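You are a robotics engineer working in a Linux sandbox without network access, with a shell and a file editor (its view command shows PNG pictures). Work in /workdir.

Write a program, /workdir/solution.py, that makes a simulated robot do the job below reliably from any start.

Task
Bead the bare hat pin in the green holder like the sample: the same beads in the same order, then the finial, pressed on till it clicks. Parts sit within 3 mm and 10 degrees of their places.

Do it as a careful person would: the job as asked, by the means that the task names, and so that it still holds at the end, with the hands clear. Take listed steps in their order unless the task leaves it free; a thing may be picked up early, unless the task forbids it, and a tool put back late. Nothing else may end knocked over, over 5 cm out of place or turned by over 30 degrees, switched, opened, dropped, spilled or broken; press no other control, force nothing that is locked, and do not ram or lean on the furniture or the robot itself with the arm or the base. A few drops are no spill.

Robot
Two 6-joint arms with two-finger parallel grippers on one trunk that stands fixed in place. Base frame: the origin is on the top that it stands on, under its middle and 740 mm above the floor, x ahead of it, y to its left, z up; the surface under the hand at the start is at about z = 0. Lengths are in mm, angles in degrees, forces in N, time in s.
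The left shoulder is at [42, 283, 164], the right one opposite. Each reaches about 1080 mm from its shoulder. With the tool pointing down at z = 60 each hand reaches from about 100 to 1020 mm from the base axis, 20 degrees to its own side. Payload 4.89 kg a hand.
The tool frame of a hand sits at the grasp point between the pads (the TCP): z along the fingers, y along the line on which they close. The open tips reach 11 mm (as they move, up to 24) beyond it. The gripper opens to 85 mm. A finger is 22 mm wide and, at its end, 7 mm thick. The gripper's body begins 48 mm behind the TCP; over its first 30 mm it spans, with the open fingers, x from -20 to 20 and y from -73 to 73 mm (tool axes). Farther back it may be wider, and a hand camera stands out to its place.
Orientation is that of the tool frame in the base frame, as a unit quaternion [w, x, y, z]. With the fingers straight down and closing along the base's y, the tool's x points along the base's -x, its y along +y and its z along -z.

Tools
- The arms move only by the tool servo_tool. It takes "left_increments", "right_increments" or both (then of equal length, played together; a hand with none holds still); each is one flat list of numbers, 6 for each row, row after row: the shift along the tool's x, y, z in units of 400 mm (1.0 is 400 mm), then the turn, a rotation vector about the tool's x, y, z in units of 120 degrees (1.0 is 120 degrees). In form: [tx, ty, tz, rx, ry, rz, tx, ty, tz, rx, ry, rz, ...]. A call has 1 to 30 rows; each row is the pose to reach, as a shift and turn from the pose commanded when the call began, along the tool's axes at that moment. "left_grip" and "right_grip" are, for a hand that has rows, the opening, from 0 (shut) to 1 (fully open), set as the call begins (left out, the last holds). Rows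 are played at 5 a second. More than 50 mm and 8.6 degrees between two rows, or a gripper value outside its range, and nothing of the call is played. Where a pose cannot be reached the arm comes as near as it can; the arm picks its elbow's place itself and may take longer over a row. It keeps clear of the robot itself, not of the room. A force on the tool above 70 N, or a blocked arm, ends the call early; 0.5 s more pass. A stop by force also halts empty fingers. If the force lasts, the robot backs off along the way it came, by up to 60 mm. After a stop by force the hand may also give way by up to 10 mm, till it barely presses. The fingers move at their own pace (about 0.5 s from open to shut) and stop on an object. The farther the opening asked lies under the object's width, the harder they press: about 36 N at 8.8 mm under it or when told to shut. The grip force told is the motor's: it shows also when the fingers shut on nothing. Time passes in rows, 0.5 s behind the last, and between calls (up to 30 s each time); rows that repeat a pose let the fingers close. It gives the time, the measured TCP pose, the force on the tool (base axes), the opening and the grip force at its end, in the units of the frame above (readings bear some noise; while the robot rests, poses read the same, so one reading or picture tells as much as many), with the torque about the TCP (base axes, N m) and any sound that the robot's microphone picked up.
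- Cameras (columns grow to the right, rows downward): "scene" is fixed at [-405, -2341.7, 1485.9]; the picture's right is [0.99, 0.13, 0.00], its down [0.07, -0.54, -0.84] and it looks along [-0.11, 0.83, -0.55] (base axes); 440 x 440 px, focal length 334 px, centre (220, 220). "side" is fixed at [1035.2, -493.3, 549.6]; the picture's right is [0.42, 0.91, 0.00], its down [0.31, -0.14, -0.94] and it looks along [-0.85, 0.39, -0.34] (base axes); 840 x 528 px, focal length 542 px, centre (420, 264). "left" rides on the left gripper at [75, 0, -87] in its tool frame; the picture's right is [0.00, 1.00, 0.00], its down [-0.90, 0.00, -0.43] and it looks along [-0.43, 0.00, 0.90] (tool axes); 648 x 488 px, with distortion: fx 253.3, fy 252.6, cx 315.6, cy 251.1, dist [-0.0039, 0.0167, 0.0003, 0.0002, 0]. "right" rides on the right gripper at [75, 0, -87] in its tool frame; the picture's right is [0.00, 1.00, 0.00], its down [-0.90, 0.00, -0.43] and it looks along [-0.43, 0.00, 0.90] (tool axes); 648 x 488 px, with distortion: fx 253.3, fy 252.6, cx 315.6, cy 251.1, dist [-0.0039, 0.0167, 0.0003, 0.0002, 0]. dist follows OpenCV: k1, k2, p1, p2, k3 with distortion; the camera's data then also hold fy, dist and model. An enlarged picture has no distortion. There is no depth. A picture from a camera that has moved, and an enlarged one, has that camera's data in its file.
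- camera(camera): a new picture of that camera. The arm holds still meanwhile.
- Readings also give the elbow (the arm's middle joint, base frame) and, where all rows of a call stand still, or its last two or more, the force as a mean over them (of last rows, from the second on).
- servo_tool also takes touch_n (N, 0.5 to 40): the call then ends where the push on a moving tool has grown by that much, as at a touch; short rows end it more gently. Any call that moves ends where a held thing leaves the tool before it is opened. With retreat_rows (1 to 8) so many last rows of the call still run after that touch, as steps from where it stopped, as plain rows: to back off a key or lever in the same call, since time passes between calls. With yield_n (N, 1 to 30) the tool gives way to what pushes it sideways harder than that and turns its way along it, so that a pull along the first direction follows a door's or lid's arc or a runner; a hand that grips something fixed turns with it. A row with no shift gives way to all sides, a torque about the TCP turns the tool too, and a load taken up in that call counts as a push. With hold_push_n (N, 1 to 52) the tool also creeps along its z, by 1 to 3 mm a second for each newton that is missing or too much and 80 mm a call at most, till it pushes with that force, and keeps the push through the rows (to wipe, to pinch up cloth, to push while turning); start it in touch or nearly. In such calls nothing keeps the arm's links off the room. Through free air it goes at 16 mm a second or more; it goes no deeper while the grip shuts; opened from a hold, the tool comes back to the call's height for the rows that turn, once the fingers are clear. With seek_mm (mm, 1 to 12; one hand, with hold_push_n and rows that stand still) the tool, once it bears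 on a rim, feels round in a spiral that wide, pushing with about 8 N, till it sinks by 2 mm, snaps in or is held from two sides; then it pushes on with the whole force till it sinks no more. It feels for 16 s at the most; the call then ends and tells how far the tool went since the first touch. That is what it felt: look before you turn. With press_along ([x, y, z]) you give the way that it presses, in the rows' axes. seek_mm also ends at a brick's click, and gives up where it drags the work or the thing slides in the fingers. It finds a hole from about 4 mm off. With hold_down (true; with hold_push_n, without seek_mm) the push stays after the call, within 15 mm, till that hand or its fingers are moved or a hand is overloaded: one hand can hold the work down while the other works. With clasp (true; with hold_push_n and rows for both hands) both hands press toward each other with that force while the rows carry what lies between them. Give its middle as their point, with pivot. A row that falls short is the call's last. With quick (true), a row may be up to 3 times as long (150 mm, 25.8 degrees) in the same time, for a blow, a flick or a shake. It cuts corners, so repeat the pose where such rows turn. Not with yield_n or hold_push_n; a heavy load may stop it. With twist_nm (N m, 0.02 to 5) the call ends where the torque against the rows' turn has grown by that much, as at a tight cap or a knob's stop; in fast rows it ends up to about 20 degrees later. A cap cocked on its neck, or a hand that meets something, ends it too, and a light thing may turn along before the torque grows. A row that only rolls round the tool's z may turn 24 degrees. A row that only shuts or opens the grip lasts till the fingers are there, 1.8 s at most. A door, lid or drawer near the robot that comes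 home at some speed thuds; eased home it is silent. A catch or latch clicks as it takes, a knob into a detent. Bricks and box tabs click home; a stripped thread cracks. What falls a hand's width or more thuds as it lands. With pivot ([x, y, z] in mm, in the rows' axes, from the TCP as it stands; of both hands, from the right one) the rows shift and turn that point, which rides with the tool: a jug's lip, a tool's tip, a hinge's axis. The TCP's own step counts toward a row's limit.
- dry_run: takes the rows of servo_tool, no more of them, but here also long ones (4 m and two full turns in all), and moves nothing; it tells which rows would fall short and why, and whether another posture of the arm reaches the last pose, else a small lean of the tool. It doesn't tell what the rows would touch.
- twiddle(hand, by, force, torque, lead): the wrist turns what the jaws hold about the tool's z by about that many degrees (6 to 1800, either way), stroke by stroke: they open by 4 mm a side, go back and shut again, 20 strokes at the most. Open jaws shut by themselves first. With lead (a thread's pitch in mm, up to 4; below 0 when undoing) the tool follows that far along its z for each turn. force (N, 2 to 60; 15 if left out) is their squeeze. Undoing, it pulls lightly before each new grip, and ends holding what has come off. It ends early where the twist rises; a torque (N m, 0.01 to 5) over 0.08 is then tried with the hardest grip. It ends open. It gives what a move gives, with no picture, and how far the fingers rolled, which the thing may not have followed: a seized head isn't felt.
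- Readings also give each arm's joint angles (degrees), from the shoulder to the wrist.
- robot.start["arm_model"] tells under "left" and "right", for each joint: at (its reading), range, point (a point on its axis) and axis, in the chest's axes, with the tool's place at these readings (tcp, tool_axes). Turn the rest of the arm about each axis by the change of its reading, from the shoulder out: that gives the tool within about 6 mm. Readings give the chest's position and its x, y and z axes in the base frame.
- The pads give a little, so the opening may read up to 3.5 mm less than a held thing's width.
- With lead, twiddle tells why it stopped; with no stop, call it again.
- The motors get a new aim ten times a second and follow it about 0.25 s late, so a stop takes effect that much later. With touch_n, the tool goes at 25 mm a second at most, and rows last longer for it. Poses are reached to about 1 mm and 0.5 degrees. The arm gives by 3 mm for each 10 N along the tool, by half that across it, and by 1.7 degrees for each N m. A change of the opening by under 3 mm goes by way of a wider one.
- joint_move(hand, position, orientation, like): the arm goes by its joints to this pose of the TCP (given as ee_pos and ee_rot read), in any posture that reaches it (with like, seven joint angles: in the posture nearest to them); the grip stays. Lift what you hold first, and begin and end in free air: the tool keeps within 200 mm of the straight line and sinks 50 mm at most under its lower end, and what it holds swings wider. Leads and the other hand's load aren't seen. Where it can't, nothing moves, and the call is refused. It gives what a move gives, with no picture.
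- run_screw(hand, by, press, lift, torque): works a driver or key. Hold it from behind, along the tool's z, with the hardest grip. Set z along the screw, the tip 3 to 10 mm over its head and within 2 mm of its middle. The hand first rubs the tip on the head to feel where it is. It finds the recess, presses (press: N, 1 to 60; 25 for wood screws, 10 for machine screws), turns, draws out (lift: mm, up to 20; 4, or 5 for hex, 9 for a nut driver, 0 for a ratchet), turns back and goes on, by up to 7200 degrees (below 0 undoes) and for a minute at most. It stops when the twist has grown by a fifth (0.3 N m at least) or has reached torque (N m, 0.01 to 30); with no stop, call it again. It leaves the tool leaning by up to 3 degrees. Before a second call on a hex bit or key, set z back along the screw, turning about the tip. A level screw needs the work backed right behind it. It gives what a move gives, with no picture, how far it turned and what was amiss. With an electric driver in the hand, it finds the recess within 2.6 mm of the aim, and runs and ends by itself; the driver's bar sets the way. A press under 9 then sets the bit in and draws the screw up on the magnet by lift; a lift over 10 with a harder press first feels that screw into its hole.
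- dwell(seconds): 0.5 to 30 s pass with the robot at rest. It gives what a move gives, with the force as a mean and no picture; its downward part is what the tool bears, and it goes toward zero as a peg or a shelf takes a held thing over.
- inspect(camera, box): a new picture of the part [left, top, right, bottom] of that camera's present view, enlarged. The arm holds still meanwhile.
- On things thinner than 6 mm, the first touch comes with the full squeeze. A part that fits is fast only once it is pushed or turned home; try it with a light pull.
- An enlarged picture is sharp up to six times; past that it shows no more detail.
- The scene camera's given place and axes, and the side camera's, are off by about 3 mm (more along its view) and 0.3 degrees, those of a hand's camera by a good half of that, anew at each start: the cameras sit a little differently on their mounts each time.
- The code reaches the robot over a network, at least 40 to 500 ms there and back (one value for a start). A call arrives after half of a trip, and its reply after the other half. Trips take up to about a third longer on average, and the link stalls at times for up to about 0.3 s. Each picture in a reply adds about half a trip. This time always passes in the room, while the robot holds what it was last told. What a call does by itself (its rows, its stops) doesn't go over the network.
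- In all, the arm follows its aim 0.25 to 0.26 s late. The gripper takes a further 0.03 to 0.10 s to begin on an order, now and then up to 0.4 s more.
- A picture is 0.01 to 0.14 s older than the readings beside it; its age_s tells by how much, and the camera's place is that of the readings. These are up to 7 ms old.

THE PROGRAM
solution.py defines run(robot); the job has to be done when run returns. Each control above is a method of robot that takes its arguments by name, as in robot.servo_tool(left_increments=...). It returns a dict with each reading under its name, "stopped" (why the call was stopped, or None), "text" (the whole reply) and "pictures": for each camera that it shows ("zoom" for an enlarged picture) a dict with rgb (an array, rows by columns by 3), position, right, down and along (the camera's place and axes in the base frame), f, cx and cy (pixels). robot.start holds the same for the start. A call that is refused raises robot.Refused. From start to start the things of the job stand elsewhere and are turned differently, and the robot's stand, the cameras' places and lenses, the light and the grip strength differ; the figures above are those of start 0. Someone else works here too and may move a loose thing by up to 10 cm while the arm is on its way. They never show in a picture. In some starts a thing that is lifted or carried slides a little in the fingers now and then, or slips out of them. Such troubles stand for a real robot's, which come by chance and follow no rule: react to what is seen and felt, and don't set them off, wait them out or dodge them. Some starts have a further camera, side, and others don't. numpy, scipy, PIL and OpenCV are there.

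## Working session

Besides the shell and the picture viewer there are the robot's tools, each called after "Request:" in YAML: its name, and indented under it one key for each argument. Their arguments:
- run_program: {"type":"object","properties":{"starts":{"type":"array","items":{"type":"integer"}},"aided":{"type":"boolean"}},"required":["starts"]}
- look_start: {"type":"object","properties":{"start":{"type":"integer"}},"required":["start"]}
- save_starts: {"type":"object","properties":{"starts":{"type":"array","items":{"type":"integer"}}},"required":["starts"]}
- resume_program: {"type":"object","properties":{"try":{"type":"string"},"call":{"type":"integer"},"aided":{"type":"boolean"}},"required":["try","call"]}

Start 0 reads:
time: 0.0
left_ee_pos: [513.6, 225.7, 420.2]
left_ee_rot: [0.0, 0.0, 1.0, 0.0]
left_force: [-0.5, 0.4, -0.5]
left_wrist_torque: [0.02, 0.02, -0.02]
left_grip_width: 85.1
left_finger_force: 0.1
left_joint angles: [7.4, -1.4, 0.0, 80.6, 79.2, 90.0, 7.4]
left_elbow: [47.1, 413.8, 589.4]
right_ee_pos: [508.7, -236.4, 417.1]
right_ee_rot: [0.0, 0.0, 1.0, 0.0]
right_force: [-0.9, -0.1, 0.4]
right_wrist_torque: [0.0, -0.02, 0.05]
right_grip_width: 85.2
right_finger_force: 0.1
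right_joint angles: [6.2, -2.7, 0.0, 82.3, 79.7, 90.0, 6.2]
right_elbow: [41.0, -413.8, 590.9]
chest position: [0.0, -0.0, 164.0]
chest axes: [[1.0, 0.0, 0.0], [0.0, 1.0, 0.0], [0.0, 0.0, 1.0]]
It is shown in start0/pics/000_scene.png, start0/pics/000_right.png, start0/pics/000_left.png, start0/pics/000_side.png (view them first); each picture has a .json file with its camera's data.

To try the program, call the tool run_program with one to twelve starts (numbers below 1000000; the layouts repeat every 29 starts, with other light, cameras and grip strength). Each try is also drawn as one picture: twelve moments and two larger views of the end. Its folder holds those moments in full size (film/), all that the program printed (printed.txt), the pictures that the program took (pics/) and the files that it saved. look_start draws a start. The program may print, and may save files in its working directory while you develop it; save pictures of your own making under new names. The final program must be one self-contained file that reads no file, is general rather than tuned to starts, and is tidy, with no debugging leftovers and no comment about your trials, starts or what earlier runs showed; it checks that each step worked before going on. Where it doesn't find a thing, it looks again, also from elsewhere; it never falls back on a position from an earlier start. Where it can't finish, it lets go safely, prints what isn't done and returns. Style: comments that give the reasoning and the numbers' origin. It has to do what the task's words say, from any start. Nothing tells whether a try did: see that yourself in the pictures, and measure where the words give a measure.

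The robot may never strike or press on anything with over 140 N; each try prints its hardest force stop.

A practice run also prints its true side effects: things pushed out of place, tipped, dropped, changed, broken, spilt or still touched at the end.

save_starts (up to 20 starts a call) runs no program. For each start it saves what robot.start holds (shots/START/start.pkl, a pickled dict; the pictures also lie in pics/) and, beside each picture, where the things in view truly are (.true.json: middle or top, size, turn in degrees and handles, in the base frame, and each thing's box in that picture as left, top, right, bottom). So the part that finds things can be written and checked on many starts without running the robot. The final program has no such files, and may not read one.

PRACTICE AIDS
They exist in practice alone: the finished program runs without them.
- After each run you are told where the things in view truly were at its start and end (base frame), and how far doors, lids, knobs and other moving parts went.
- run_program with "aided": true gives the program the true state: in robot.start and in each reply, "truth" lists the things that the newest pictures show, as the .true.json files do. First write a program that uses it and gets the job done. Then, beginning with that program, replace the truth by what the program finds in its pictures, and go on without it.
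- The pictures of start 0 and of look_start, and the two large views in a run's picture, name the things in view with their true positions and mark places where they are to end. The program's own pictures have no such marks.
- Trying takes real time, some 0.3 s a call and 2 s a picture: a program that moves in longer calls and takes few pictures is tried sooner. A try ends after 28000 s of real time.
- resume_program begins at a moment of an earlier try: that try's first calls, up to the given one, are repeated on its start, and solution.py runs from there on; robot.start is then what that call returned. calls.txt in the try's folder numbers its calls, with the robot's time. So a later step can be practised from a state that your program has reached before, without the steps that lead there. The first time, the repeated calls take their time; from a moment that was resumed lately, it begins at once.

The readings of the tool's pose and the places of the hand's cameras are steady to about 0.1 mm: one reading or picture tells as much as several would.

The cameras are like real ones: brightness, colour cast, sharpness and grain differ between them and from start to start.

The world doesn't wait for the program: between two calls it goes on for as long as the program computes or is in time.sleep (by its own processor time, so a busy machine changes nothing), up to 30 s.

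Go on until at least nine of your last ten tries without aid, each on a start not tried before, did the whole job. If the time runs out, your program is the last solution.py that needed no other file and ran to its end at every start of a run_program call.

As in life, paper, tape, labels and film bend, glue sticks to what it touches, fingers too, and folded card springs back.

```bash
cd /workdir; ls -laR . | head -50; cat start0/pics/*.json | head -150; nproc; python3 --version
```

```text
.:
total 16
drwxr-xr-x  4 agent agent 4096 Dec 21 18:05 .
drwxr-xr-x 22 root  root  4096 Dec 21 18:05 ..
drwxr-xr-x  2 agent agent 4096 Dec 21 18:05 pics
drwxr-xr-x  3 agent agent 4096 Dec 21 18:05 start0

./pics:
total 8
drwxr-xr-x 2 agent agent 4096 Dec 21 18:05 .
drwxr-xr-x 4 agent agent 4096 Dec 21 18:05 ..

./start0:
total 12
drwxr-xr-x 3 agent agent 4096 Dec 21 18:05 .
drwxr-xr-x 4 agent agent 4096 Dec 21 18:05 ..
drwxr-xr-x 2 agent agent 4096 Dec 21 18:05 pics

./start0/pics:
total 1776
drwxr-xr-x 2 agent agent   4096 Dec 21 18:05 .
drwxr-xr-x 3 agent agent   4096 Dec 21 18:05 ..
-rw-r--r-- 1 agent agent    267 Jan  1  1970 000_left.json
-rw-r--r-- 1 agent agent 401278 Jan  1  1970 000_left.png
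-rw-r--r-- 1 agent agent    273 Jan  1  1970 000_right.json
-rw-r--r-- 1 agent agent 386027 Jan  1  1970 000_right.png
-rw-r--r-- 1 agent agent    197 Jan  1  1970 000_scene.json
-rw-r--r-- 1 agent agent 361120 Jan  1  1970 000_scene.png
-rw-r--r-- 1 agent agent    193 Jan  1  1970 000_side.json
-rw-r--r-- 1 agent agent 635954 Jan  1  1970 000_side.png
{"position": [438.2, 225.8, 507.0], "right": [0.0003, 1.0, -0.0001], "down": [0.9028, -0.0003, 0.43], "along": [0.43, -0.0004, -0.9028], "f": 253.3, "cx": 315.6, "cy": 251.1, "fy": 252.6, "dist": [-0.0039, 0.0167, 0.0003, 0.0002, 0], "model": "radial", "age_s": 0.02}{"position": [432.8, -237.2, 504.2], "right": [0.0003, 1.0, -0.0003], "down": [0.9027, -0.0001, 0.4302], "along": [0.4302, -0.0004, -0.9027], "f": 253.3, "cx": 315.6, "cy": 251.1, "fy": 252.6, "dist": [-0.0039, 0.0167, 0.0003, 0.0002, 0], "model": "radial", "age_s": 0.013}{"position": [-405.0, -2341.7, 1485.9], "right": [0.9917, 0.1285, 0.0], "down": [0.0703, -0.543, -0.8368], "along": [-0.1075, 0.8299, -0.5475], "f": 334.2, "cx": 220.0, "cy": 220.0, "age_s": 0.019}{"position": [1035.2, -493.3, 549.6], "right": [0.419, 0.908, 0.0], "down": [0.311, -0.1435, -0.9395], "along": [-0.8531, 0.3936, -0.3425], "f": 541.9, "cx": 420.0, "cy": 264.0, "age_s": 0.018}2
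Python 3.13.15
```

View /workdir/start0/pics/000_scene.png

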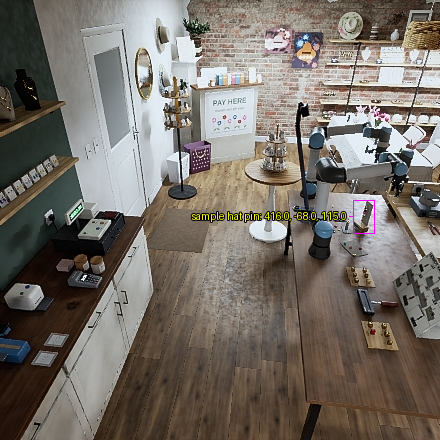

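View /workdir/start0/pics/000_side.png

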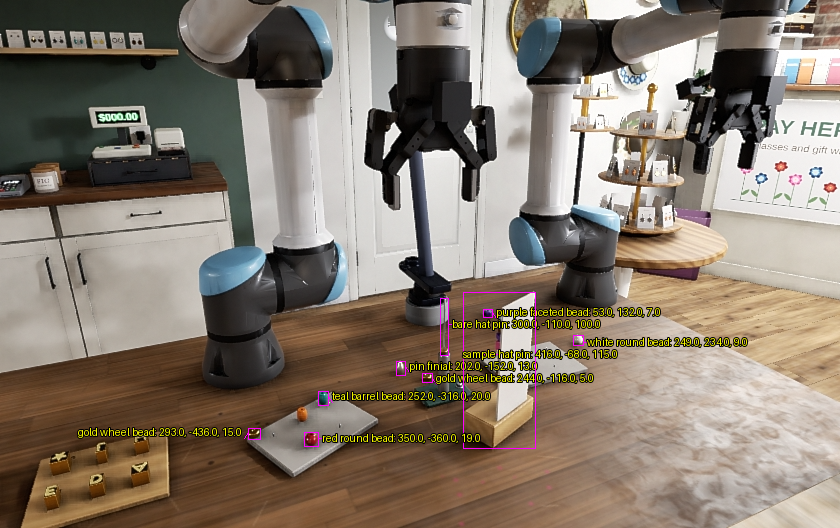

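View /workdir/start0/pics/000_left.png

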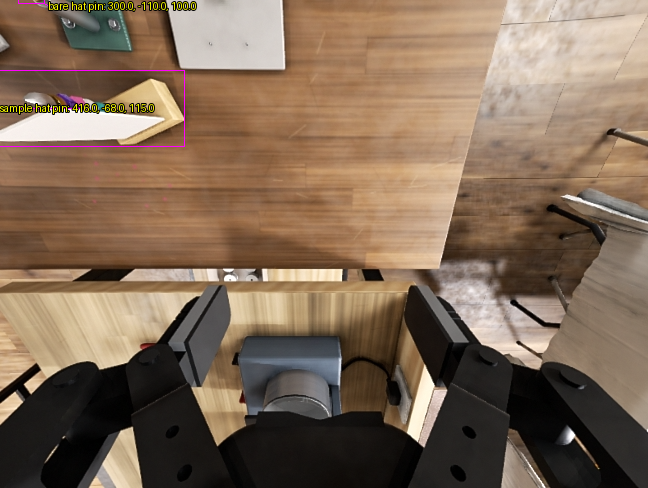

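View /workdir/start0/pics/000_right.png

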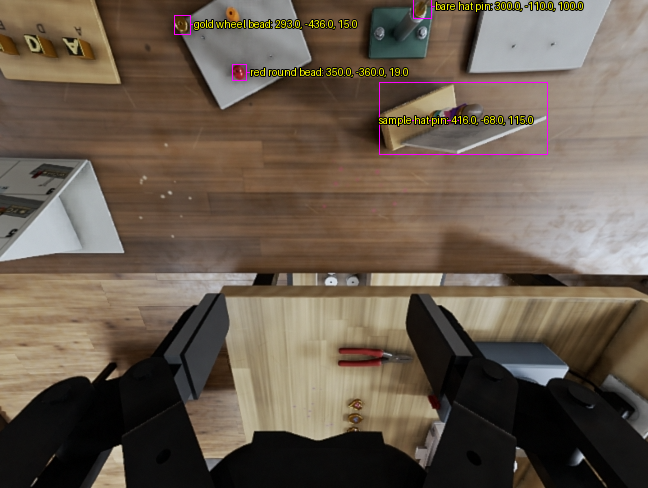

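Request:
save_starts:
  starts: [0,1,2,3,4,5,6,7,8,9,10,11,12,13,14,15,16,17,18,19]

```text
shots/0: start.pkl, pics/000_scene.true.json, pics/000_right.true.json, pics/000_left.true.json, pics/000_side.true.json
shots/1: start.pkl, pics/000_scene.true.json, pics/000_right.true.json, pics/000_left.true.json, pics/000_side.true.json
shots/2: start.pkl, pics/000_scene.true.json, pics/000_right.true.json, pics/000_left.true.json, pics/000_side.true.json
shots/3: start.pkl, pics/000_scene.true.json, pics/000_right.true.json, pics/000_left.true.json, pics/000_side.true.json
shots/4: start.pkl, pics/000_scene.true.json, pics/000_right.true.json, pics/000_left.true.json, pics/000_side.true.json
shots/5: start.pkl, pics/000_scene.true.json, pics/000_right.true.json, pics/000_left.true.json, pics/000_side.true.json
shots/6: start.pkl, pics/000_scene.true.json, pics/000_right.true.json, pics/000_left.true.json, pics/000_side.true.json
shots/7: start.pkl, pics/000_scene.true.json, pics/000_right.true.json, pics/000_left.true.json, pics/000_side.true.json
shots/8: start.pkl, pics/000_scene.true.json, pics/000_right.true.json, pics/000_left.true.json, pics/000_side.true.json
shots/9: start.pkl, pics/000_scene.true.json, pics/000_right.true.json, pics/000_left.true.json, pics/000_side.true.json
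shots/10: start.pkl, pics/000_scene.true.json, pics/000_right.true.json, pics/000_left.true.json, pics/000_side.true.json
shots/11: start.pkl, pics/000_scene.true.json, pics/000_right.true.json, pics/000_left.true.json, pics/000_side.true.json
shots/12: start.pkl, pics/000_scene.true.json, pics/000_right.true.json, pics/000_left.true.json, pics/000_side.true.json
shots/13: start.pkl, pics/000_scene.true.json, pics/000_right.true.json, pics/000_left.true.json, pics/000_side.true.json
shots/14: start.pkl, pics/000_scene.true.json, pics/000_right.true.json, pics/000_left.true.json, pics/000_side.true.json
shots/15: start.pkl, pics/000_scene.true.json, pics/000_right.true.json, pics/000_left.true.json, pics/000_side.true.json
shots/16: start.pkl, pics/000_scene.true.json, pics/000_right.true.json, pics/000_left.true.json, pics/000_side.true.json
shots/17: start.pkl, pics/000_scene.true.json, pics/000_right.true.json, pics/000_left.true.json, pics/000_side.true.json
shots/18: start.pkl, pics/000_scene.true.json, pics/000_right.true.json, pics/000_left.true.json, pics/000_side.true.json
shots/19: start.pkl, pics/000_scene.true.json, pics/000_right.true.json, pics/000_left.true.json, pics/000_side.true.json
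```

Request:
look_start:
  start: 1

```text
time: 0.0
left_ee_pos: [438.2, 182.5, 429.8]
left_ee_rot: [0.0, 0.0, 1.0, 0.0]
left_force: [-0.1, 0.1, 0.5]
left_wrist_torque: [-0.02, -0.06, -0.01]
left_grip_width: 85.1
left_finger_force: 0.0
left_joint angles: [14.7, -7.6, 0.0, 84.9, 77.3, 90.0, 14.7]
left_elbow: [6.5, 426.5, 585.0]
right_ee_pos: [488.2, -276.8, 355.2]
right_ee_rot: [0.0, 0.0, 1.0, 0.0]
right_force: [0.7, -0.4, -0.1]
right_wrist_torque: [0.0, 0.0, 0.02]
right_grip_width: 85.1
right_finger_force: 0.2
right_joint angles: [1.2, -8.2, 0.0, 96.4, 88.1, 90.0, 1.2]
right_elbow: [1.1, -413.7, 584.8]
chest position: [0.1, 0.0, 164.0]
chest axes: [[1.0, 0.0, 0.0], [0.0, 1.0, 0.0], [0.0, 0.0, 1.0]]
pictures: runs/002_start1/pics/000_scene.png, runs/002_start1/pics/000_right.png, runs/002_start1/pics/000_left.png, runs/002_start1/pics/000_side.png
```

```bash
cd /workdir; ls shots/0 shots/0/pics; cat shots/0/pics/000_side.true.json; echo; python3 -c "
import pickle
d=pickle.load(open('shots/0/start.pkl','rb'))
for k,v in d.items():
    if k=='pictures':
        for c,p in v.items(): print(c,{a:(b if a!='rgb' else b.shape) for a,b in p.items()})
    else: print(k,v)
"
```

```text
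shots/0:
pics
start.pkl

shots/0/pics:
000_left.json
000_left.png
000_left.true.json
000_right.json
000_right.png
000_right.true.json
000_scene.json
000_scene.png
000_scene.true.json
000_side.json
000_side.png
000_side.true.json
{"time_s": 0.0, "things": [{"name": "gold wheel bead", "centre": [244.0, -116.0, 5.0], "size": [18.0, 18.0, 10.0], "yaw": 151.0, "tilt": 0, "foot_top_z": [0.0, 10.0], "box": [422, 373, 432, 382]}, {"name": "teal barrel bead", "centre": [252.0, -316.0, 20.0], "size": [17.0, 17.0, 20.0], "yaw": -137.0, "tilt": 0, "foot_top_z": [10.0, 30.0], "box": [318, 391, 328, 405]}, {"name": "white round bead", "centre": [249.0, 234.0, 9.0], "size": [20.0, 20.0, 18.0], "yaw": -53.0, "tilt": 0, "foot_top_z": [0.0, 18.0], "box": [573, 335, 583, 345]}, {"name": "purple faceted bead", "centre": [53.0, 132.0, 7.0], "size": [22.0, 19.0, 14.0], "yaw": -167.0, "tilt": 0, "foot_top_z": [0.0, 14.0], "box": [483, 309, 492, 317]}, {"name": "gold wheel bead", "centre": [293.0, -436.0, 15.0], "size": [18.0, 18.0, 10.0], "yaw": 110.0, "tilt": 0, "foot_top_z": [10.0, 20.0], "box": [248, 428, 260, 439]}, {"name": "pin finial", "centre": [202.0, -152.0, 13.0], "size": [17.0, 17.0, 26.0], "yaw": 103.0, "tilt": 0, "foot_top_z": [0.0, 26.0], "box": [396, 361, 405, 375]}, {"name": "bare hat pin", "centre": [300.0, -110.0, 100.0], "size": [14.0, 14.0, 175.0], "yaw": -90.0, "tilt": 0, "foot_top_z": [12.0, 187.0], "box": [440, 298, 448, 355]}, {"name": "sample hat pin", "centre": [416.0, -68.0, 115.0], "size": [110.0, 60.0, 230.0], "yaw": -69.0, "tilt": 0, "foot_top_z": [0.0, 230.0], "box": [463, 292, 535, 448]}, {"name": "red round bead", "centre": [350.0, -360.0, 19.0], "size": [20.0, 20.0, 18.0], "yaw": -66.0, "tilt": 0, "foot_top_z": [10.0, 28.0], "box": [304, 432, 318, 446]}]}
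stopped None
text time: 0.0
left_ee_pos: [513.6, 225.7, 420.2]
left_ee_rot: [0.0, 0.0, 1.0, 0.0]
left_force: [-0.5, 0.4, -0.5]
left_wrist_torque: [0.02, 0.02, -0.02]
left_grip_width: 85.1
left_finger_force: 0.1
left_joint angles: [7.4, -1.4, 0.0, 80.6, 79.2, 90.0, 7.4]
left_elbow: [47.1, 413.8, 589.4]
right_ee_pos: [508.7, -236.4, 417.1]
right_ee_rot: [0.0, 0.0, 1.0, 0.0]
right_force: [-0.9, -0.1, 0.4]
right_wrist_torque: [0.0, -0.02, 0.05]
right_grip_width: 85.2
right_finger_force: 0.1
right_joint angles: [6.2, -2.7, 0.0, 82.3, 79.7, 90.0, 6.2]
right_elbow: [41.0, -413.8, 590.9]
chest position: [0.0, -0.0, 164.0]
chest axes: [[1.0, 0.0, 0.0], [0.0, 1.0, 0.0], [0.0, 0.0, 1.0]]
time 0.0
left_ee_pos [513.6, 225.7, 420.2]
left_ee_rot [0.0, 0.0, 1.0, 0.0]
left_force [-0.5, 0.4, -0.5]
left_wrist_torque [0.02, 0.02, -0.02]
left_grip_width 85.1
left_finger_force 0.1
left_joint angles [7.4, -1.4, 0.0, 80.6, 79.2, 90.0, 7.4]
left_elbow [47.1, 413.8, 589.4]
right_ee_pos [508.7, -236.4, 417.1]
right_ee_rot [0.0, 0.0, 1.0, 0.0]
right_force [-0.9, -0.1, 0.4]
right_wrist_torque [0.0, -0.02, 0.05]
right_grip_width 85.2
right_finger_force 0.1
right_joint angles [6.2, -2.7, 0.0, 82.3, 79.7, 90.0, 6.2]
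right_elbow [41.0, -413.8, 590.9]
chest position [0.0, -0.0, 164.0]
chest axes [[1.0, 0.0, 0.0], [0.0, 1.0, 0.0], [0.0, 0.0, 1.0]]
scene {'position': array([ -405. , -2341.7,  1485.9]), 'right': array([0.9917, 0.1285, 0.    ]), 'down': array([ 0.0703, -0.543 , -0.8368]), 'along': array([-0.1075,  0.8299, -0.5475]), 'f': 334.2, 'cx': 220.0, 'cy': 220.0, 'age_s': 0.019, 'rgb': (440, 440, 3)}
right {'position': array([ 432.8, -237.2,  504.2]), 'right': array([ 3.e-04,  1.e+00, -3.e-04]), 'down': array([ 9.027e-01, -1.000e-04,  4.302e-01]), 'along': array([ 4.302e-01, -4.000e-04, -9.027e-01]), 'f': 253.3, 'cx': 315.6, 'cy': 251.1, 'fy': 252.6, 'dist': array([-0.0039,  0.0167,  0.0003,  0.0002,  0.    ]), 'model': 'radial', 'age_s': 0.013, 'rgb': (488, 648, 3)}
left {'position': array([438.2, 225.8, 507. ]), 'right': array([ 3.e-04,  1.e+00, -1.e-04]), 'down': array([ 9.028e-01, -3.000e-04,  4.300e-01]), 'along': array([ 4.300e-01, -4.000e-04, -9.028e-01]), 'f': 253.3, 'cx': 315.6, 'cy': 251.1, 'fy': 252.6, 'dist': array([-0.0039,  0.0167,  0.0003,  0.0002,  0.    ]), 'model': 'radial', 'age_s': 0.02, 'rgb': (488, 648, 3)}
side {'position': array([1035.2, -493.3,  549.6]), 'right': array([0.419, 0.908, 0.   ]), 'down': array([ 0.311 , -0.1435, -0.9395]), 'along': array([-0.8531,  0.3936, -0.3425]), 'f': 541.9, 'cx': 420.0, 'cy': 264.0, 'age_s': 0.018, 'rgb': (528, 840, 3)}
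arm_model {'left': {'at': [7.42, -1.36, 0.0, 80.57, 79.2, 90.0, 7.42], 'range': [[-170.0, 170.0], [-95.0, 112.0], [0.0, 0.0], [2.0, 164.0], [-66.0, 273.0], [-170.0, 170.0], [-175.0, 175.0]], 'point': [[60.0, 420.0, 0.0], [42.2, 283.2, 0.0], [42.2, 283.2, 0.0], [49.1, 414.4, 424.9], [430.9, 364.6, 498.3], [414.5, 238.7, 498.3], [513.6, 225.8, 398.3]], 'axis': [[0.0, 0.0, -1.0], [0.1292, 0.9916, 0.0], [0.0, 0.0, 0.0], [0.1292, 0.9916, 0.0], [-0.1292, -0.9916, 0.0], [0.9916, -0.1292, -0.0002], [0.0002, 0.0001, 1.0]], 'slides': [False, False, False, False, False, False, False], 'tcp': [513.6, 225.8, 256.2], 'tool_axes': [[-1.0, 0.0, 0.0002], [0.0, 1.0, -0.0001], [-0.0002, -0.0001, -1.0]]}, 'right': {'at': [6.2, -2.65, 0.0, 82.3, 79.66, 90.0, 6.2], 'range': [[-170.0, 170.0], [-95.0, 112.0], [0.0, 0.0], [2.0, 164.0], [-66.0, 273.0], [-170.0, 170.0], [-175.0, 175.0]], 'point': [[60.0, -420.0, 0.0], [45.1, -282.8, 0.0], [45.1, -282.8, 0.0], [39.7, -415.2, 424.6], [423.1, -373.5, 495.0], [409.3, -247.3, 495.0], [508.8, -236.5, 395.0]], 'axis': [[0.0, 0.0, 1.0], [-0.108, 0.9942, 0.0], [0.0, 0.0, 0.0], [-0.108, 0.9942, 0.0], [0.108, -0.9942, 0.0], [-0.9942, -0.108, -0.0001], [0.0001, 0.0001, -1.0]], 'slides': [False, False, False, False, False, False, False], 'tcp': [508.8, -236.4, 253.0], 'tool_axes': [[-1.0, 0.0, -0.0001], [0.0, 1.0, 0.0001], [0.0001, 0.0001, -1.0]]}}
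```

View /workdir/runs/002_start1/pics/000_side.png

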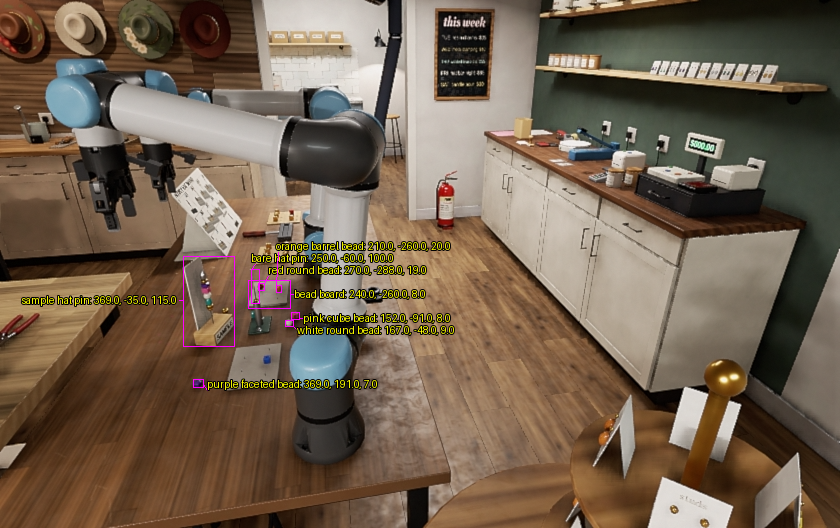

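Request:
save_starts:
  starts: [20,21,22,23,24,25,26,27,28]

```text
shots/20: start.pkl, pics/000_scene.true.json, pics/000_right.true.json, pics/000_left.true.json, pics/000_side.true.json
shots/21: start.pkl, pics/000_scene.true.json, pics/000_right.true.json, pics/000_left.true.json, pics/000_side.true.json
shots/22: start.pkl, pics/000_scene.true.json, pics/000_right.true.json, pics/000_left.true.json, pics/000_side.true.json
shots/23: start.pkl, pics/000_scene.true.json, pics/000_right.true.json, pics/000_left.true.json, pics/000_side.true.json
shots/24: start.pkl, pics/000_scene.true.json, pics/000_right.true.json, pics/000_left.true.json, pics/000_side.true.json
shots/25: start.pkl, pics/000_scene.true.json, pics/000_right.true.json, pics/000_left.true.json, pics/000_side.true.json
shots/26: start.pkl, pics/000_scene.true.json, pics/000_right.true.json, pics/000_left.true.json, pics/000_side.true.json
shots/27: start.pkl, pics/000_scene.true.json, pics/000_right.true.json, pics/000_left.true.json, pics/000_side.true.json
shots/28: start.pkl, pics/000_scene.true.json, pics/000_right.true.json, pics/000_left.true.json, pics/000_side.true.json
```

```bash
cd /workdir; cat > tools_truth.py <<'E'
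import json,glob,pickle,sys
for s in range(29):
    T={}
    for f in glob.glob(f'shots/{s}/pics/*.true.json'):
        for t in json.load(open(f))['things']:
            T[(t['name'],tuple(t['centre']))]=t
    d=pickle.load(open(f'shots/{s}/start.pkl','rb'))
    print('START',s,list(d['pictures']),d['left_ee_pos'],d['right_ee_pos'],d['chest position'])
    for k,t in sorted(T.items()):
        print('   ',t['name'],t['centre'],t['size'],t['yaw'],t['tilt'],{a:b for a,b in t.items() if a not in('name','centre','size','yaw','tilt','box','foot_top_z')} or '')
E
python3 tools_truth.py
```

```text
START 0 ['scene', 'right', 'left', 'side'] [513.6, 225.7, 420.2] [508.7, -236.4, 417.1] [0.0, -0.0, 164.0]
    bare hat pin [300.0, -110.0, 100.0] [14.0, 14.0, 175.0] -90.0 0 
    gold wheel bead [244.0, -116.0, 5.0] [18.0, 18.0, 10.0] 151.0 0 
    gold wheel bead [293.0, -436.0, 15.0] [18.0, 18.0, 10.0] 110.0 0 
    pin finial [202.0, -152.0, 13.0] [17.0, 17.0, 26.0] 103.0 0 
    purple faceted bead [53.0, 132.0, 7.0] [22.0, 19.0, 14.0] -167.0 0 
    red round bead [350.0, -360.0, 19.0] [20.0, 20.0, 18.0] -66.0 0 
    sample hat pin [416.0, -68.0, 115.0] [110.0, 60.0, 230.0] -69.0 0 
    teal barrel bead [252.0, -316.0, 20.0] [17.0, 17.0, 20.0] -137.0 0 
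    white round bead [249.0, 234.0, 9.0] [20.0, 20.0, 18.0] -53.0 0 
START 1 ['scene', 'right', 'left', 'side'] [438.2, 182.5, 429.8] [488.2, -276.8, 355.2] [0.1, 0.0, 164.0]
    bare hat pin [250.0, -60.0, 100.0] [14.0, 14.0, 175.0] -90.0 0 
    bead board [240.0, -260.0, 8.0] [170.0, 120.0, 16.0] -90.0 0 
    gold wheel bead [132.0, 16.0, 5.0] [18.0, 18.0, 10.0] -179.0 0 
    gold wheel bead [365.0, -167.0, 5.0] [18.0, 18.0, 10.0] -58.0 0 
    orange barrel bead [210.0, -260.0, 20.0] [17.0, 17.0, 20.0] -90.0 0 
    pin finial [95.0, -124.0, 13.0] [17.0, 17.0, 26.0] 103.0 0 
    pink cube bead [152.0, -91.0, 8.0] [16.0, 16.0, 16.0] 117.0 0 
    purple faceted bead [369.0, 191.0, 7.0] [22.0, 19.0, 14.0] 53.0 0 
    red round bead [270.0, -288.0, 19.0] [20.0, 20.0, 18.0] -90.0 0 
    sample hat pin [369.0, -35.0, 115.0] [110.0, 60.0, 230.0] -107.0 0 
    teal barrel bead [272.0, -102.0, 18.0] [17.0, 17.0, 20.0] -169.0 0 
    white round bead [167.0, -48.0, 9.0] [20.0, 20.0, 18.0] 35.0 0 
START 2 ['scene', 'right', 'left', 'side'] [449.5, 151.3, 419.8] [574.8, -251.7, 325.4] [0.1, 0.0, 164.0]
    bare hat pin [350.0, -60.0, 100.0] [14.0, 14.0, 175.0] -90.0 0 
    bead board [313.0, -227.0, 8.0] [170.0, 120.0, 16.0] -88.0 0 
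    bead board [340.0, 140.0, 8.0] [170.0, 120.0, 16.0] -90.0 0 
    blue cube bead [310.0, 140.0, 18.0] [16.0, 16.0, 16.0] -90.0 0 
    gold wheel bead [399.0, -72.0, 5.0] [18.0, 18.0, 10.0] 85.0 0 
    gold wheel bead [454.0, -46.0, 5.0] [18.0, 18.0, 10.0] 4.0 0 
    orange barrel bead [283.0, -228.0, 20.0] [17.0, 17.0, 20.0] -88.0 0 
    pin finial [464.0, 226.0, 13.0] [17.0, 17.0, 26.0] -136.0 0 
    pink cube bead [237.0, -291.0, 8.0] [16.0, 16.0, 16.0] 31.0 90 
    purple faceted bead [203.0, -83.0, 7.0] [22.0, 19.0, 14.0] 100.0 0 
    red round bead [344.0, -254.0, 19.0] [20.0, 20.0, 18.0] -88.0 0 
    sample hat pin [510.0, -201.0, 115.0] [110.0, 60.0, 230.0] -67.0 0 
    teal barrel bead [410.0, 6.0, 10.0] [17.0, 17.0, 20.0] 55.0 0 
    white round bead [341.0, -131.0, 10.0] [20.0, 20.0, 18.0] -28.0 71 
START 3 ['scene', 'right', 'left', 'side'] [458.6, 378.7, 393.0] [561.3, -3.2, 352.7] [0.1, -0.0, 163.9]
    bare hat pin [250.0, -60.0, 100.0] [14.0, 14.0, 175.0] -90.0 0 
    gold wheel bead [142.0, -40.0, 5.0] [18.0, 18.0, 10.0] 52.0 0 
    gold wheel bead [321.0, 35.0, 5.0] [18.0, 18.0, 10.0] 109.0 0 
    pin finial [43.0, -75.0, 13.0] [17.0, 17.0, 26.0] 57.0 0 
    pink cube bead [337.0, -349.0, 8.0] [16.0, 16.0, 16.0] 19.0 90 
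    pliers [878.0, -49.0, 68.0] [173.0, 40.0, 16.0] 90.0 1 {'handles': [[870.0, -89.0, 67.0]]}
    purple faceted bead [112.0, 200.0, 18.0] [22.0, 19.0, 14.0] -162.0 0 
    sample hat pin [419.0, -199.0, 115.0] [110.0, 60.0, 230.0] -90.0 0 
    teal barrel bead [331.0, -129.0, 10.0] [17.0, 17.0, 20.0] -3.0 0 Traceback (most recent call last):
  File "/workdir/tools_truth.py", line 10, in <module>
    print('   ',t['name'],t['centre'],t['size'],t['yaw'],t['tilt'],{a:b for a,b in t.items() if a not in('name','centre','size','yaw','tilt','box','foot_top_z')} or '')
                                      ~^^^^^^^^
KeyError: 'size'
```

```bash
cd /workdir; cat > tools_truth.py <<'E'
import json,glob,pickle,sys
for s in range(29):
    T={}
    for f in glob.glob(f'shots/{s}/pics/*.true.json'):
        for t in json.load(open(f))['things']:
            T[(t['name'],str(t.get('centre')))]=t
    d=pickle.load(open(f'shots/{s}/start.pkl','rb'))
    print('START',s,'side' in d['pictures'],d['left_ee_pos'],d['right_ee_pos'])
    for k,t in sorted(T.items()):
        if 'size' not in t: print('    ??',t); continue
        print('   ',t['name'],[int(v) for v in t['centre']],int(t['yaw']),t['tilt'] or '', '' if ('bead' in t['name'] or 'pin' in t['name']) else t['size'])
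E
python3 tools_truth.py
```

```text
START 0 True [513.6, 225.7, 420.2] [508.7, -236.4, 417.1]
    bare hat pin [300, -110, 100] -90  
    gold wheel bead [244, -116, 5] 151  
    gold wheel bead [293, -436, 15] 110  
    pin finial [202, -152, 13] 103  
    purple faceted bead [53, 132, 7] -167  
    red round bead [350, -360, 19] -66  
    sample hat pin [416, -68, 115] -69  
    teal barrel bead [252, -316, 20] -137  
    white round bead [249, 234, 9] -53  
START 1 True [438.2, 182.5, 429.8] [488.2, -276.8, 355.2]
    bare hat pin [250, -60, 100] -90  
    bead board [240, -260, 8] -90  
    gold wheel bead [132, 16, 5] -179  
    gold wheel bead [365, -167, 5] -58  
    orange barrel bead [210, -260, 20] -90  
    pin finial [95, -124, 13] 103  
    pink cube bead [152, -91, 8] 117  
    purple faceted bead [369, 191, 7] 53  
    red round bead [270, -288, 19] -90  
    sample hat pin [369, -35, 115] -107  
    teal barrel bead [272, -102, 18] -169  
    white round bead [167, -48, 9] 35  
START 2 True [449.5, 151.3, 419.8] [574.8, -251.7, 325.4]
    bare hat pin [350, -60, 100] -90  
    bead board [313, -227, 8] -88  
    bead board [340, 140, 8] -90  
    blue cube bead [310, 140, 18] -90  
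    gold wheel bead [399, -72, 5] 85  
    gold wheel bead [454, -46, 5] 4  
    orange barrel bead [283, -228, 20] -88  
    pin finial [464, 226, 13] -136  
    pink cube bead [237, -291, 8] 31 90 
    purple faceted bead [203, -83, 7] 100  
    red round bead [344, -254, 19] -88  
    sample hat pin [510, -201, 115] -67  
    teal barrel bead [410, 6, 10] 55  
    white round bead [341, -131, 10] -28 71 
START 3 True [458.6, 378.7, 393.0] [561.3, -3.2, 352.7]
    bare hat pin [250, -60, 100] -90  
    gold wheel bead [142, -40, 5] 52  
    gold wheel bead [321, 35, 5] 109  
    pin finial [43, -75, 13] 57  
    pink cube bead [337, -349, 8] 19 90 
    pliers [878, -49, 68] 90 1 [173.0, 40.0, 16.0]
    purple faceted bead [112, 200, 18] -162  
    sample hat pin [419, -199, 115] -90  
    teal barrel bead [331, -129, 10] -3  
    ?? {'name': 'vacuum pot switch', 'centre': [855.0, 102.0, 98.0], 'handles': [[855.0, 96.0, 98.0]], 'moves': 'turns', 'axis': [0.0, 1.0, 0.0], 'pivot': [855.0, 110.0, 98.0], 'now': 0.0, 'shut_open': [0.0, 90.0]}
    white round bead [347, 270, 9] 48  
START 4 True [514.7, 223.3, 376.2] [493.3, -267.5, 388.7]
    bare hat pin [350, -60, 100] -90  
    bead board [315, 130, 8] -85  
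    bead board [340, -260, 8] -90  
    blue cube bead [285, 127, 18] -85  
    gold wheel bead [418, -55, 5] 164  
    gold wheel bead [458, -58, 5] 119  
    orange barrel bead [310, -260, 20] -90  
    pin finial [279, 93, 23] 167  
    pink cube bead [253, -176, 8] -46  
    purple faceted bead [271, -66, 7] -175  
    red round bead [370, -288, 19] -90  
    sample hat pin [468, -158, 115] -68  
    teal barrel bead [345, -19, 18] 83  
    white round bead [440, 63, 9] 68  
START 5 True [576.9, 217.9, 371.9] [500.0, -254.0, 324.3]
    bare hat pin [350, -60, 100] -90  
    bead board [340, -260, 8] -90  
    gold wheel bead [389, -122, 5] 73  
    letter a type [376, -543, 20] -90  [20.0, 20.0, 23.0]
    orange barrel bead [310, -260, 20] -90  
    pin finial [393, 32, 13] -130  
    pink cube bead [437, 29, 8] -3  
    purple faceted bead [423, 83, 7] -30  
    red round bead [370, -288, 19] -90  
    sample hat pin [506, -90, 115] -113  
    teal barrel bead [411, -71, 10] -167  
    white round bead [188, -133, 9] -112  
START 6 True [513.2, 226.6, 362.8] [498.4, -257.6, 420.9]
    gold wheel bead [347, 20, 5] 149  
    gold wheel bead [396, -123, 5] 49  
    pin finial [351, 66, 13] 171  
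    pink cube bead [98, -205, 8] -112  
    purple faceted bead [69, -123, 7] -70  
    sample hat pin [463, -50, 115] -97  
    teal barrel bead [73, -12, 10] 22  
    ?? {'name': 'vacuum pot lid', 'centre': [920.0, 230.0, 198.0], 'handles': [[920.0, 144.0, 198.0]], 'moves': 'turns', 'axis': [-1.0, 0.0, 0.0], 'pivot': [920.0, 316.0, 202.0], 'now': -0.0, 'shut_open': [0.0, 100.0], 'box': [284, 412, 354, 432]}
    white round bead [251, 13, 19] 104  
START 7 True [460.9, 320.0, 349.9] [544.0, -137.0, 359.3]
    bare hat pin [350, -10, 100] -90  
    bead board [340, 190, 8] -90  
    bead board [380, -242, 8] -120  
    blue cube bead [310, 190, 18] -90  
    gold wheel bead [428, -164, 9] -76 52 
    orange barrel bead [354, -227, 20] -120  
    pin finial [454, 61, 13] 111  
    pink cube bead [263, 23, 8] 155  
    purple faceted bead [391, 64, 7] 155  
    red round bead [391, -281, 19] -120  
    sample hat pin [535, -93, 115] -105  
    teal barrel bead [224, 73, 10] -94  
    white round bead [236, -48, 9] -83  
START 8 True [458.5, 478.6, 375.0] [559.6, -42.7, 373.7]
    bare hat pin [250, -10, 100] -90  
    gold wheel bead [381, -32, 5] -160  
    pin finial [237, 297, 8] -2 90 
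    pink cube bead [162, 19, 8] 0  
    pliers [878, 1, 68] 90 1 [173.0, 40.0, 16.0]
    purple faceted bead [228, 71, 7] -71 180 
    sample hat pin [407, -164, 115] -116  
    teal barrel bead [116, -129, 10] -99  
    ?? {'name': 'vacuum pot switch', 'centre': [855.0, 152.0, 98.0], 'handles': [[855.0, 146.0, 98.0]], 'moves': 'turns', 'axis': [0.0, 1.0, 0.0], 'pivot': [855.0, 160.0, 98.0], 'now': 0.0, 'shut_open': [0.0, 90.0]}
    white round bead [433, 62, 9] 142  
START 9 True [595.6, 460.2, 365.0] [467.6, -82.2, 348.7]
    bare hat pin [300, -60, 100] -90  
    bead board [290, -260, 8] -90  
    bead board [368, 167, 8] -98  
    blue cube bead [338, 171, 18] -98  
    gold wheel bead [243, -9, 5] -79  
    orange barrel bead [260, -260, 20] -90  
    pink cube bead [360, -100, 8] 8  
    purple faceted bead [254, 189, 7] -161  
    red round bead [320, -288, 19] -90  
    sample hat pin [415, -223, 115] -68  
    teal barrel bead [295, -104, 18] -67  
    white round bead [380, 90, 19] -179  
START 10 True [544.0, 136.7, 328.8] [472.6, -302.4, 428.6]
    bare hat pin [300, -110, 100] -90  
    bead board [406, 91, 8] -106  
    blue cube bead [377, 99, 18] -106  
    gold wheel bead [129, -136, 5] 149  
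    gold wheel bead [400, -241, 5] -78  
    pin finial [401, 35, 23] 18  
    pink cube bead [262, 50, 8] 106  
    purple faceted bead [264, -21, 7] 95  
    red round bead [320, -338, 19] -90  
    sample hat pin [523, -176, 115] -110  
    teal barrel bead [387, -121, 8] -102 90 
    ?? {'name': 'vacuum pot lid', 'centre': [970.0, 180.0, 198.0], 'handles': [[970.0, 94.0, 198.0]], 'moves': 'turns', 'axis': [-1.0, 0.0, 0.0], 'pivot': [970.0, 266.0, 202.0], 'now': -0.0, 'shut_open': [0.0, 100.0]}
    ?? {'name': 'vacuum pot switch', 'centre': [905.0, 52.0, 98.0], 'handles': [[905.0, 46.0, 98.0]], 'moves': 'turns', 'axis': [0.0, 1.0, 0.0], 'pivot': [905.0, 60.0, 98.0], 'now': 0.0, 'shut_open': [0.0, 90.0], 'box': [261, 379, 273, 399]}
    white round bead [375, -140, 9] 113  
START 11 True [473.1, 36.7, 421.2] [649.1, -437.0, 325.0]
    bare hat pin [300, -110, 100] -90  
    bead board [393, -283, 8] -96  
    gold wheel bead [254, -36, 5] 68  
    gold wheel bead [400, -53, 5] 93  
    orange barrel bead [363, -280, 20] -96  
    pin finial [305, -30, 13] 21  
    pink cube bead [433, -371, 18] -155  
    red round bead [420, -314, 19] -96  
    sample hat pin [514, -114, 115] -69  
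    teal barrel bead [362, -131, 10] 114  
    white round bead [226, -143, 9] 164  
START 12 True [457.9, 324.2, 425.7] [554.1, -88.1, 343.5]
    bare hat pin [350, -60, 100] -90  
    bead board [340, -260, 8] -90  
    gold wheel bead [159, 179, 5] 34  
    gold wheel bead [314, -11, 9] 40 43 
    orange barrel bead [310, -260, 20] -90  
    pin finial [424, 282, 13] -167  
    pink cube bead [455, -89, 8] 161  
    purple faceted bead [221, -33, 7] -158  
    red round bead [370, -288, 19] -90  
    sample hat pin [542, -85, 115] -124  
    teal barrel bead [260, -48, 10] -180  
    white round bead [196, -107, 9] -54  
START 13 True [551.7, 486.2, 333.8] [388.3, -9.5, 369.4]
    bare hat pin [250, -10, 100] -90  
    bead board [240, -210, 8] -90  
    bead board [240, 190, 8] -90  
    blue cube bead [210, 190, 18] -90  
    gold wheel bead [331, -218, 5] 43  
    gold wheel bead [374, 217, 5] 91  
    orange barrel bead [210, -210, 20] -90  
    pin finial [310, 43, 13] -60  
    pink cube bead [244, -108, 8] 37  
    purple faceted bead [249, 184, 17] -30  
    red round bead [270, -238, 19] -90  
    sample hat pin [441, -66, 115] -124  
    teal barrel bead [383, 115, 10] -153  
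    ?? {'name': 'vacuum pot lid', 'centre': [920.0, 280.0, 198.0], 'handles': [[920.0, 194.0, 198.0]], 'moves': 'turns', 'axis': [-1.0, 0.0, 0.0], 'pivot': [920.0, 366.0, 202.0], 'now': -0.0, 'shut_open': [0.0, 100.0], 'box': [111, 418, 232, 466]}
    white round bead [157, 76, 9] 123  
START 14 True [477.6, 514.4, 336.9] [559.0, -50.9, 351.0]
    bare hat pin [350, -60, 100] -90  
    bead board [376, 115, 8] -67  
    blue cube bead [348, 103, 18] -67  
    gold wheel bead [286, -105, 5] 164  
    gold wheel bead [376, 204, 15] -12  
    pin finial [155, 42, 13] -50  
    pink cube bead [360, -142, 8] 77  
    purple faceted bead [313, 250, 7] -24  
    red round bead [370, -288, 19] -90  
    sample hat pin [575, -98, 115] -98  
    teal barrel bead [451, -139, 10] 32  
    white round bead [224, 94, 9] 99  
START 15 True [482.2, 603.6, 376.9] [386.9, 30.6, 332.7]
    bare hat pin [200, -10, 100] -90  
    bead board [214, 193, 8] -113  
    blue cube bead [186, 204, 18] -113  
    gold wheel bead [135, -5, 5] -64  
    gold wheel bead [293, -13, 5] 123  
    pin finial [140, 148, 23] -119  
    pink cube bead [343, 11, 8] 58  
    purple faceted bead [16, 205, 7] 134  
    red round bead [220, -238, 19] -90  
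    sample hat pin [380, -89, 115] -100  
    teal barrel bead [95, 15, 10] -33  
    white round bead [297, 76, 9] 101  
START 16 True [530.8, 181.7, 386.2] [518.5, -214.2, 406.6]
    bare hat pin [350, -60, 100] -90  
    bead board [340, -260, 8] -90  
    bead board [340, 140, 8] -90  
    blue cube bead [310, 140, 18] -90  
    gold wheel bead [467, 182, 5] 135  
    orange barrel bead [310, -260, 20] -90  
    pin finial [549, -7, 13] -64  
    pink cube bead [446, 42, 8] -1  
    purple faceted bead [458, -28, 7] -12  
    red round bead [370, -288, 19] -90  
    sample hat pin [501, -153, 115] -96  
    white round bead [275, -95, 9] 127 180 
START 17 True [547.7, 251.2, 367.7] [544.6, -269.4, 406.1]
    bare hat pin [350, -60, 100] -90  
    bead board [340, 140, 8] -90  
    bead board [367, -296, 8] -76  
    blue cube bead [310, 140, 18] -90  
    gold wheel bead [431, -42, 5] 109  
    gold wheel bead [450, -346, 9] -112 55 
    orange barrel bead [338, -304, 20] -76  
    pin finial [221, 171, 13] -115  
    pink cube bead [273, -69, 8] -87  
    purple faceted bead [455, 56, 7] 94  
    red round bead [403, -316, 19] -76  
    sample hat pin [547, -65, 115] -79  
    teal barrel bead [226, -106, 10] -14  
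    white round bead [454, -92, 9] -177  
START 18 True [600.5, 501.6, 361.3] [558.3, -55.1, 361.5]
    bare hat pin [200, -60, 100] -90  
    gold wheel bead [219, -367, 5] 27  
    pin finial [306, 128, 13] 69  
    pink cube bead [40, -140, 8] -91  
    pliers [828, -49, 68] 90 1 [173.0, 40.0, 16.0]
    sample hat pin [288, -37, 115] -89  
    teal barrel bead [254, -169, 20] -3  
    ?? {'name': 'vacuum pot lid', 'centre': [870.0, 230.0, 198.0], 'handles': [[870.0, 144.0, 198.0]], 'moves': 'turns', 'axis': [-1.0, 0.0, 0.0], 'pivot': [870.0, 316.0, 202.0], 'now': -0.0, 'shut_open': [0.0, 100.0], 'box': [76, 352, 194, 404]}
    ?? {'name': 'vacuum pot switch', 'centre': [805.0, 102.0, 98.0], 'handles': [[805.0, 96.0, 98.0]], 'moves': 'turns', 'axis': [0.0, 1.0, 0.0], 'pivot': [805.0, 110.0, 98.0], 'now': 0.0, 'shut_open': [0.0, 90.0]}
    white round bead [184, 270, 9] 0  
START 19 True [536.4, 164.0, 383.9] [596.8, -383.4, 340.0]
    bare hat pin [350, -60, 100] -90  
    bead board [340, -260, 8] -90  
    bead board [340, 140, 8] -90  
    blue cube bead [310, 140, 18] -90  
    gold wheel bead [508, 27, 5] -10  
    letter a type [376, -543, 20] -90  [20.0, 20.0, 23.0]
    letter d type [376, -595, 20] -90  [16.0, 20.0, 23.0]
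    orange barrel bead [310, -260, 20] -90  
    purple faceted bead [504, -87, 7] 78  
    red round bead [370, -288, 19] -90  
    sample hat pin [580, -71, 115] -72  
START 20 True [513.4, 226.2, 389.4] [529.9, -184.5, 369.4]
    bare hat pin [350, -60, 100] -90  
    bead board [340, -260, 8] -90  
    gold wheel bead [419, -428, 5] 51  
    orange barrel bead [310, -260, 20] -90  
    pin finial [312, -137, 13] -179  
    pink cube bead [516, -144, 8] 18  
    red round bead [370, -288, 19] -90  
    sample hat pin [502, -35, 115] -63  
    teal barrel bead [210, -276, 10] 135  
    white round bead [399, 115, 9] 125  
START 21 True [460.0, 117.8, 416.2] [507.4, -239.4, 396.3]
    bare hat pin [300, -110, 100] -90  
    bead board [296, 108, 8] -84  
    blue cube bead [266, 105, 18] -84  
    gold wheel bead [122, -282, 5] -137  
    gold wheel bead [431, -24, 5] -127  
    pin finial [231, -51, 13] -125  
    pink cube bead [183, -167, 8] -98  
    purple faceted bead [339, 78, 17] -120  
    red round bead [320, -338, 19] -90  
    sample hat pin [465, -216, 115] -91  
    teal barrel bead [255, -182, 10] -52  
    white round bead [121, -63, 9] 27  
START 22 True [536.1, 165.4, 353.3] [607.8, -434.2, 335.0]
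    gold wheel bead [220, 77, 15] 36  
    gold wheel bead [71, -117, 5] -132  
    pin finial [371, -119, 13] -104  
    pink cube bead [393, -241, 8] -63  
    purple faceted bead [269, -28, 7] 5  
    sample hat pin [466, -98, 115] -122  
    teal barrel bead [185, -250, 8] -169 90 
    ?? {'name': 'vacuum pot lid', 'centre': [920.0, 180.0, 198.0], 'handles': [[920.0, 94.0, 198.0]], 'moves': 'turns', 'axis': [-1.0, 0.0, 0.0], 'pivot': [920.0, 266.0, 202.0], 'now': -0.0, 'shut_open': [0.0, 100.0], 'box': [286, 410, 372, 439]}
    ?? {'name': 'vacuum pot switch', 'centre': [855.0, 52.0, 98.0], 'handles': [[855.0, 46.0, 98.0]], 'moves': 'turns', 'axis': [0.0, 1.0, 0.0], 'pivot': [855.0, 60.0, 98.0], 'now': 0.0, 'shut_open': [0.0, 90.0], 'box': [248, 353, 259, 372]}
    white round bead [334, -34, 9] 128  
START 23 True [442.6, 171.1, 424.4] [509.7, -234.3, 368.2]
    bare hat pin [350, -110, 100] -90  
    bead board [340, -310, 8] -90  
    gold wheel bead [208, -74, 5] -39  
    gold wheel bead [385, 92, 5] -71  
    orange barrel bead [310, -310, 20] -90  
    pin finial [308, 87, 23] -132  
    pink cube bead [338, -36, 8] 165  
    purple faceted bead [567, 105, 7] 28  
    red round bead [370, -338, 19] -90  
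    sample hat pin [455, -83, 115] -125  
    teal barrel bead [377, -190, 10] -39  
    white round bead [210, -190, 9] -6  
START 24 True [540.8, 149.4, 326.8] [461.8, -318.8, 377.3]
    bare hat pin [350, -60, 100] -90  
    bead board [340, 140, 8] -90  
    blue cube bead [310, 140, 18] -90  
    gold wheel bead [270, -166, 15] -148  
    gold wheel bead [425, -97, 5] -106  
    letter a type [376, -543, 20] -90  [20.0, 20.0, 23.0]
    pin finial [268, 0, 13] -161  
    pink cube bead [218, -4, 8] 43  
    purple faceted bead [411, -140, 7] -11 180 
    red round bead [231, -240, 19] -113  
    sample hat pin [518, -42, 115] -50  
    teal barrel bead [401, 13, 10] 139  
    white round bead [275, -29, 10] 88 105 
START 25 True [509.6, 234.4, 388.8] [506.2, -241.3, 432.9]
    bare hat pin [350, -60, 100] -90  
    bead board [340, 140, 8] -90  
    blue cube bead [310, 140, 18] -90  
    gold wheel bead [237, -352, 5] -180  
    gold wheel bead [459, 10, 5] 71  
    pin finial [225, -44, 13] -9  
    pink cube bead [248, -138, 8] -102  
    purple faceted bead [195, 196, 7] -4  
    red round bead [370, -288, 19] -90  
    sample hat pin [542, -119, 115] -111  
    teal barrel bead [469, -213, 10] -15  
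    white round bead [449, -80, 9] 141  
START 26 True [474.9, 7.5, 397.2] [447.5, -409.6, 400.4]
    bare hat pin [300, -110, 100] -90  
    bead board [290, -310, 8] -90  
    bead board [290, 90, 8] -90  
    blue cube bead [260, 90, 18] -90  
    gold wheel bead [272, -31, 5] 142  
    gold wheel bead [357, -70, 5] -97  
    letter a type [326, -593, 20] -90  [20.0, 20.0, 23.0]
    orange barrel bead [260, -310, 20] -90  
    pin finial [69, -55, 13] -37  
    pink cube bead [286, -439, 8] 88  
    purple faceted bead [357, -188, 7] -57  
    red round bead [320, -338, 19] -90  
    sample hat pin [453, -206, 115] -126  
    teal barrel bead [219, -102, 10] 146  
    white round bead [476, -114, 9] -134  
START 27 True [534.3, 171.0, 360.2] [532.1, -177.6, 328.8]
    bead board [316, -329, 8] -107  
    bead board [321, 133, 8] -78  
    gold wheel bead [374, 0, 5] 71  
    red round bead [337, -365, 19] -107  
    sample hat pin [402, -121, 115] -69  
START 28 True [467.3, 84.1, 365.2] [553.0, -342.6, 404.5]
    bare hat pin [350, -60, 100] -90  
    bead board [340, 140, 8] -90  
    blue cube bead [310, 140, 18] -90  
    gold wheel bead [152, 17, 5] -175  
    gold wheel bead [477, -200, 5] 69  
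    pin finial [194, 17, 13] -130  
    pink cube bead [325, -6, 12] 146 37 
    purple faceted bead [274, -66, 7] -84  
    red round bead [370, -288, 19] -90  
    sample hat pin [515, -82, 115] -82  
    teal barrel bead [256, -109, 10] 134  
    white round bead [425, -102, 9] -97  
```

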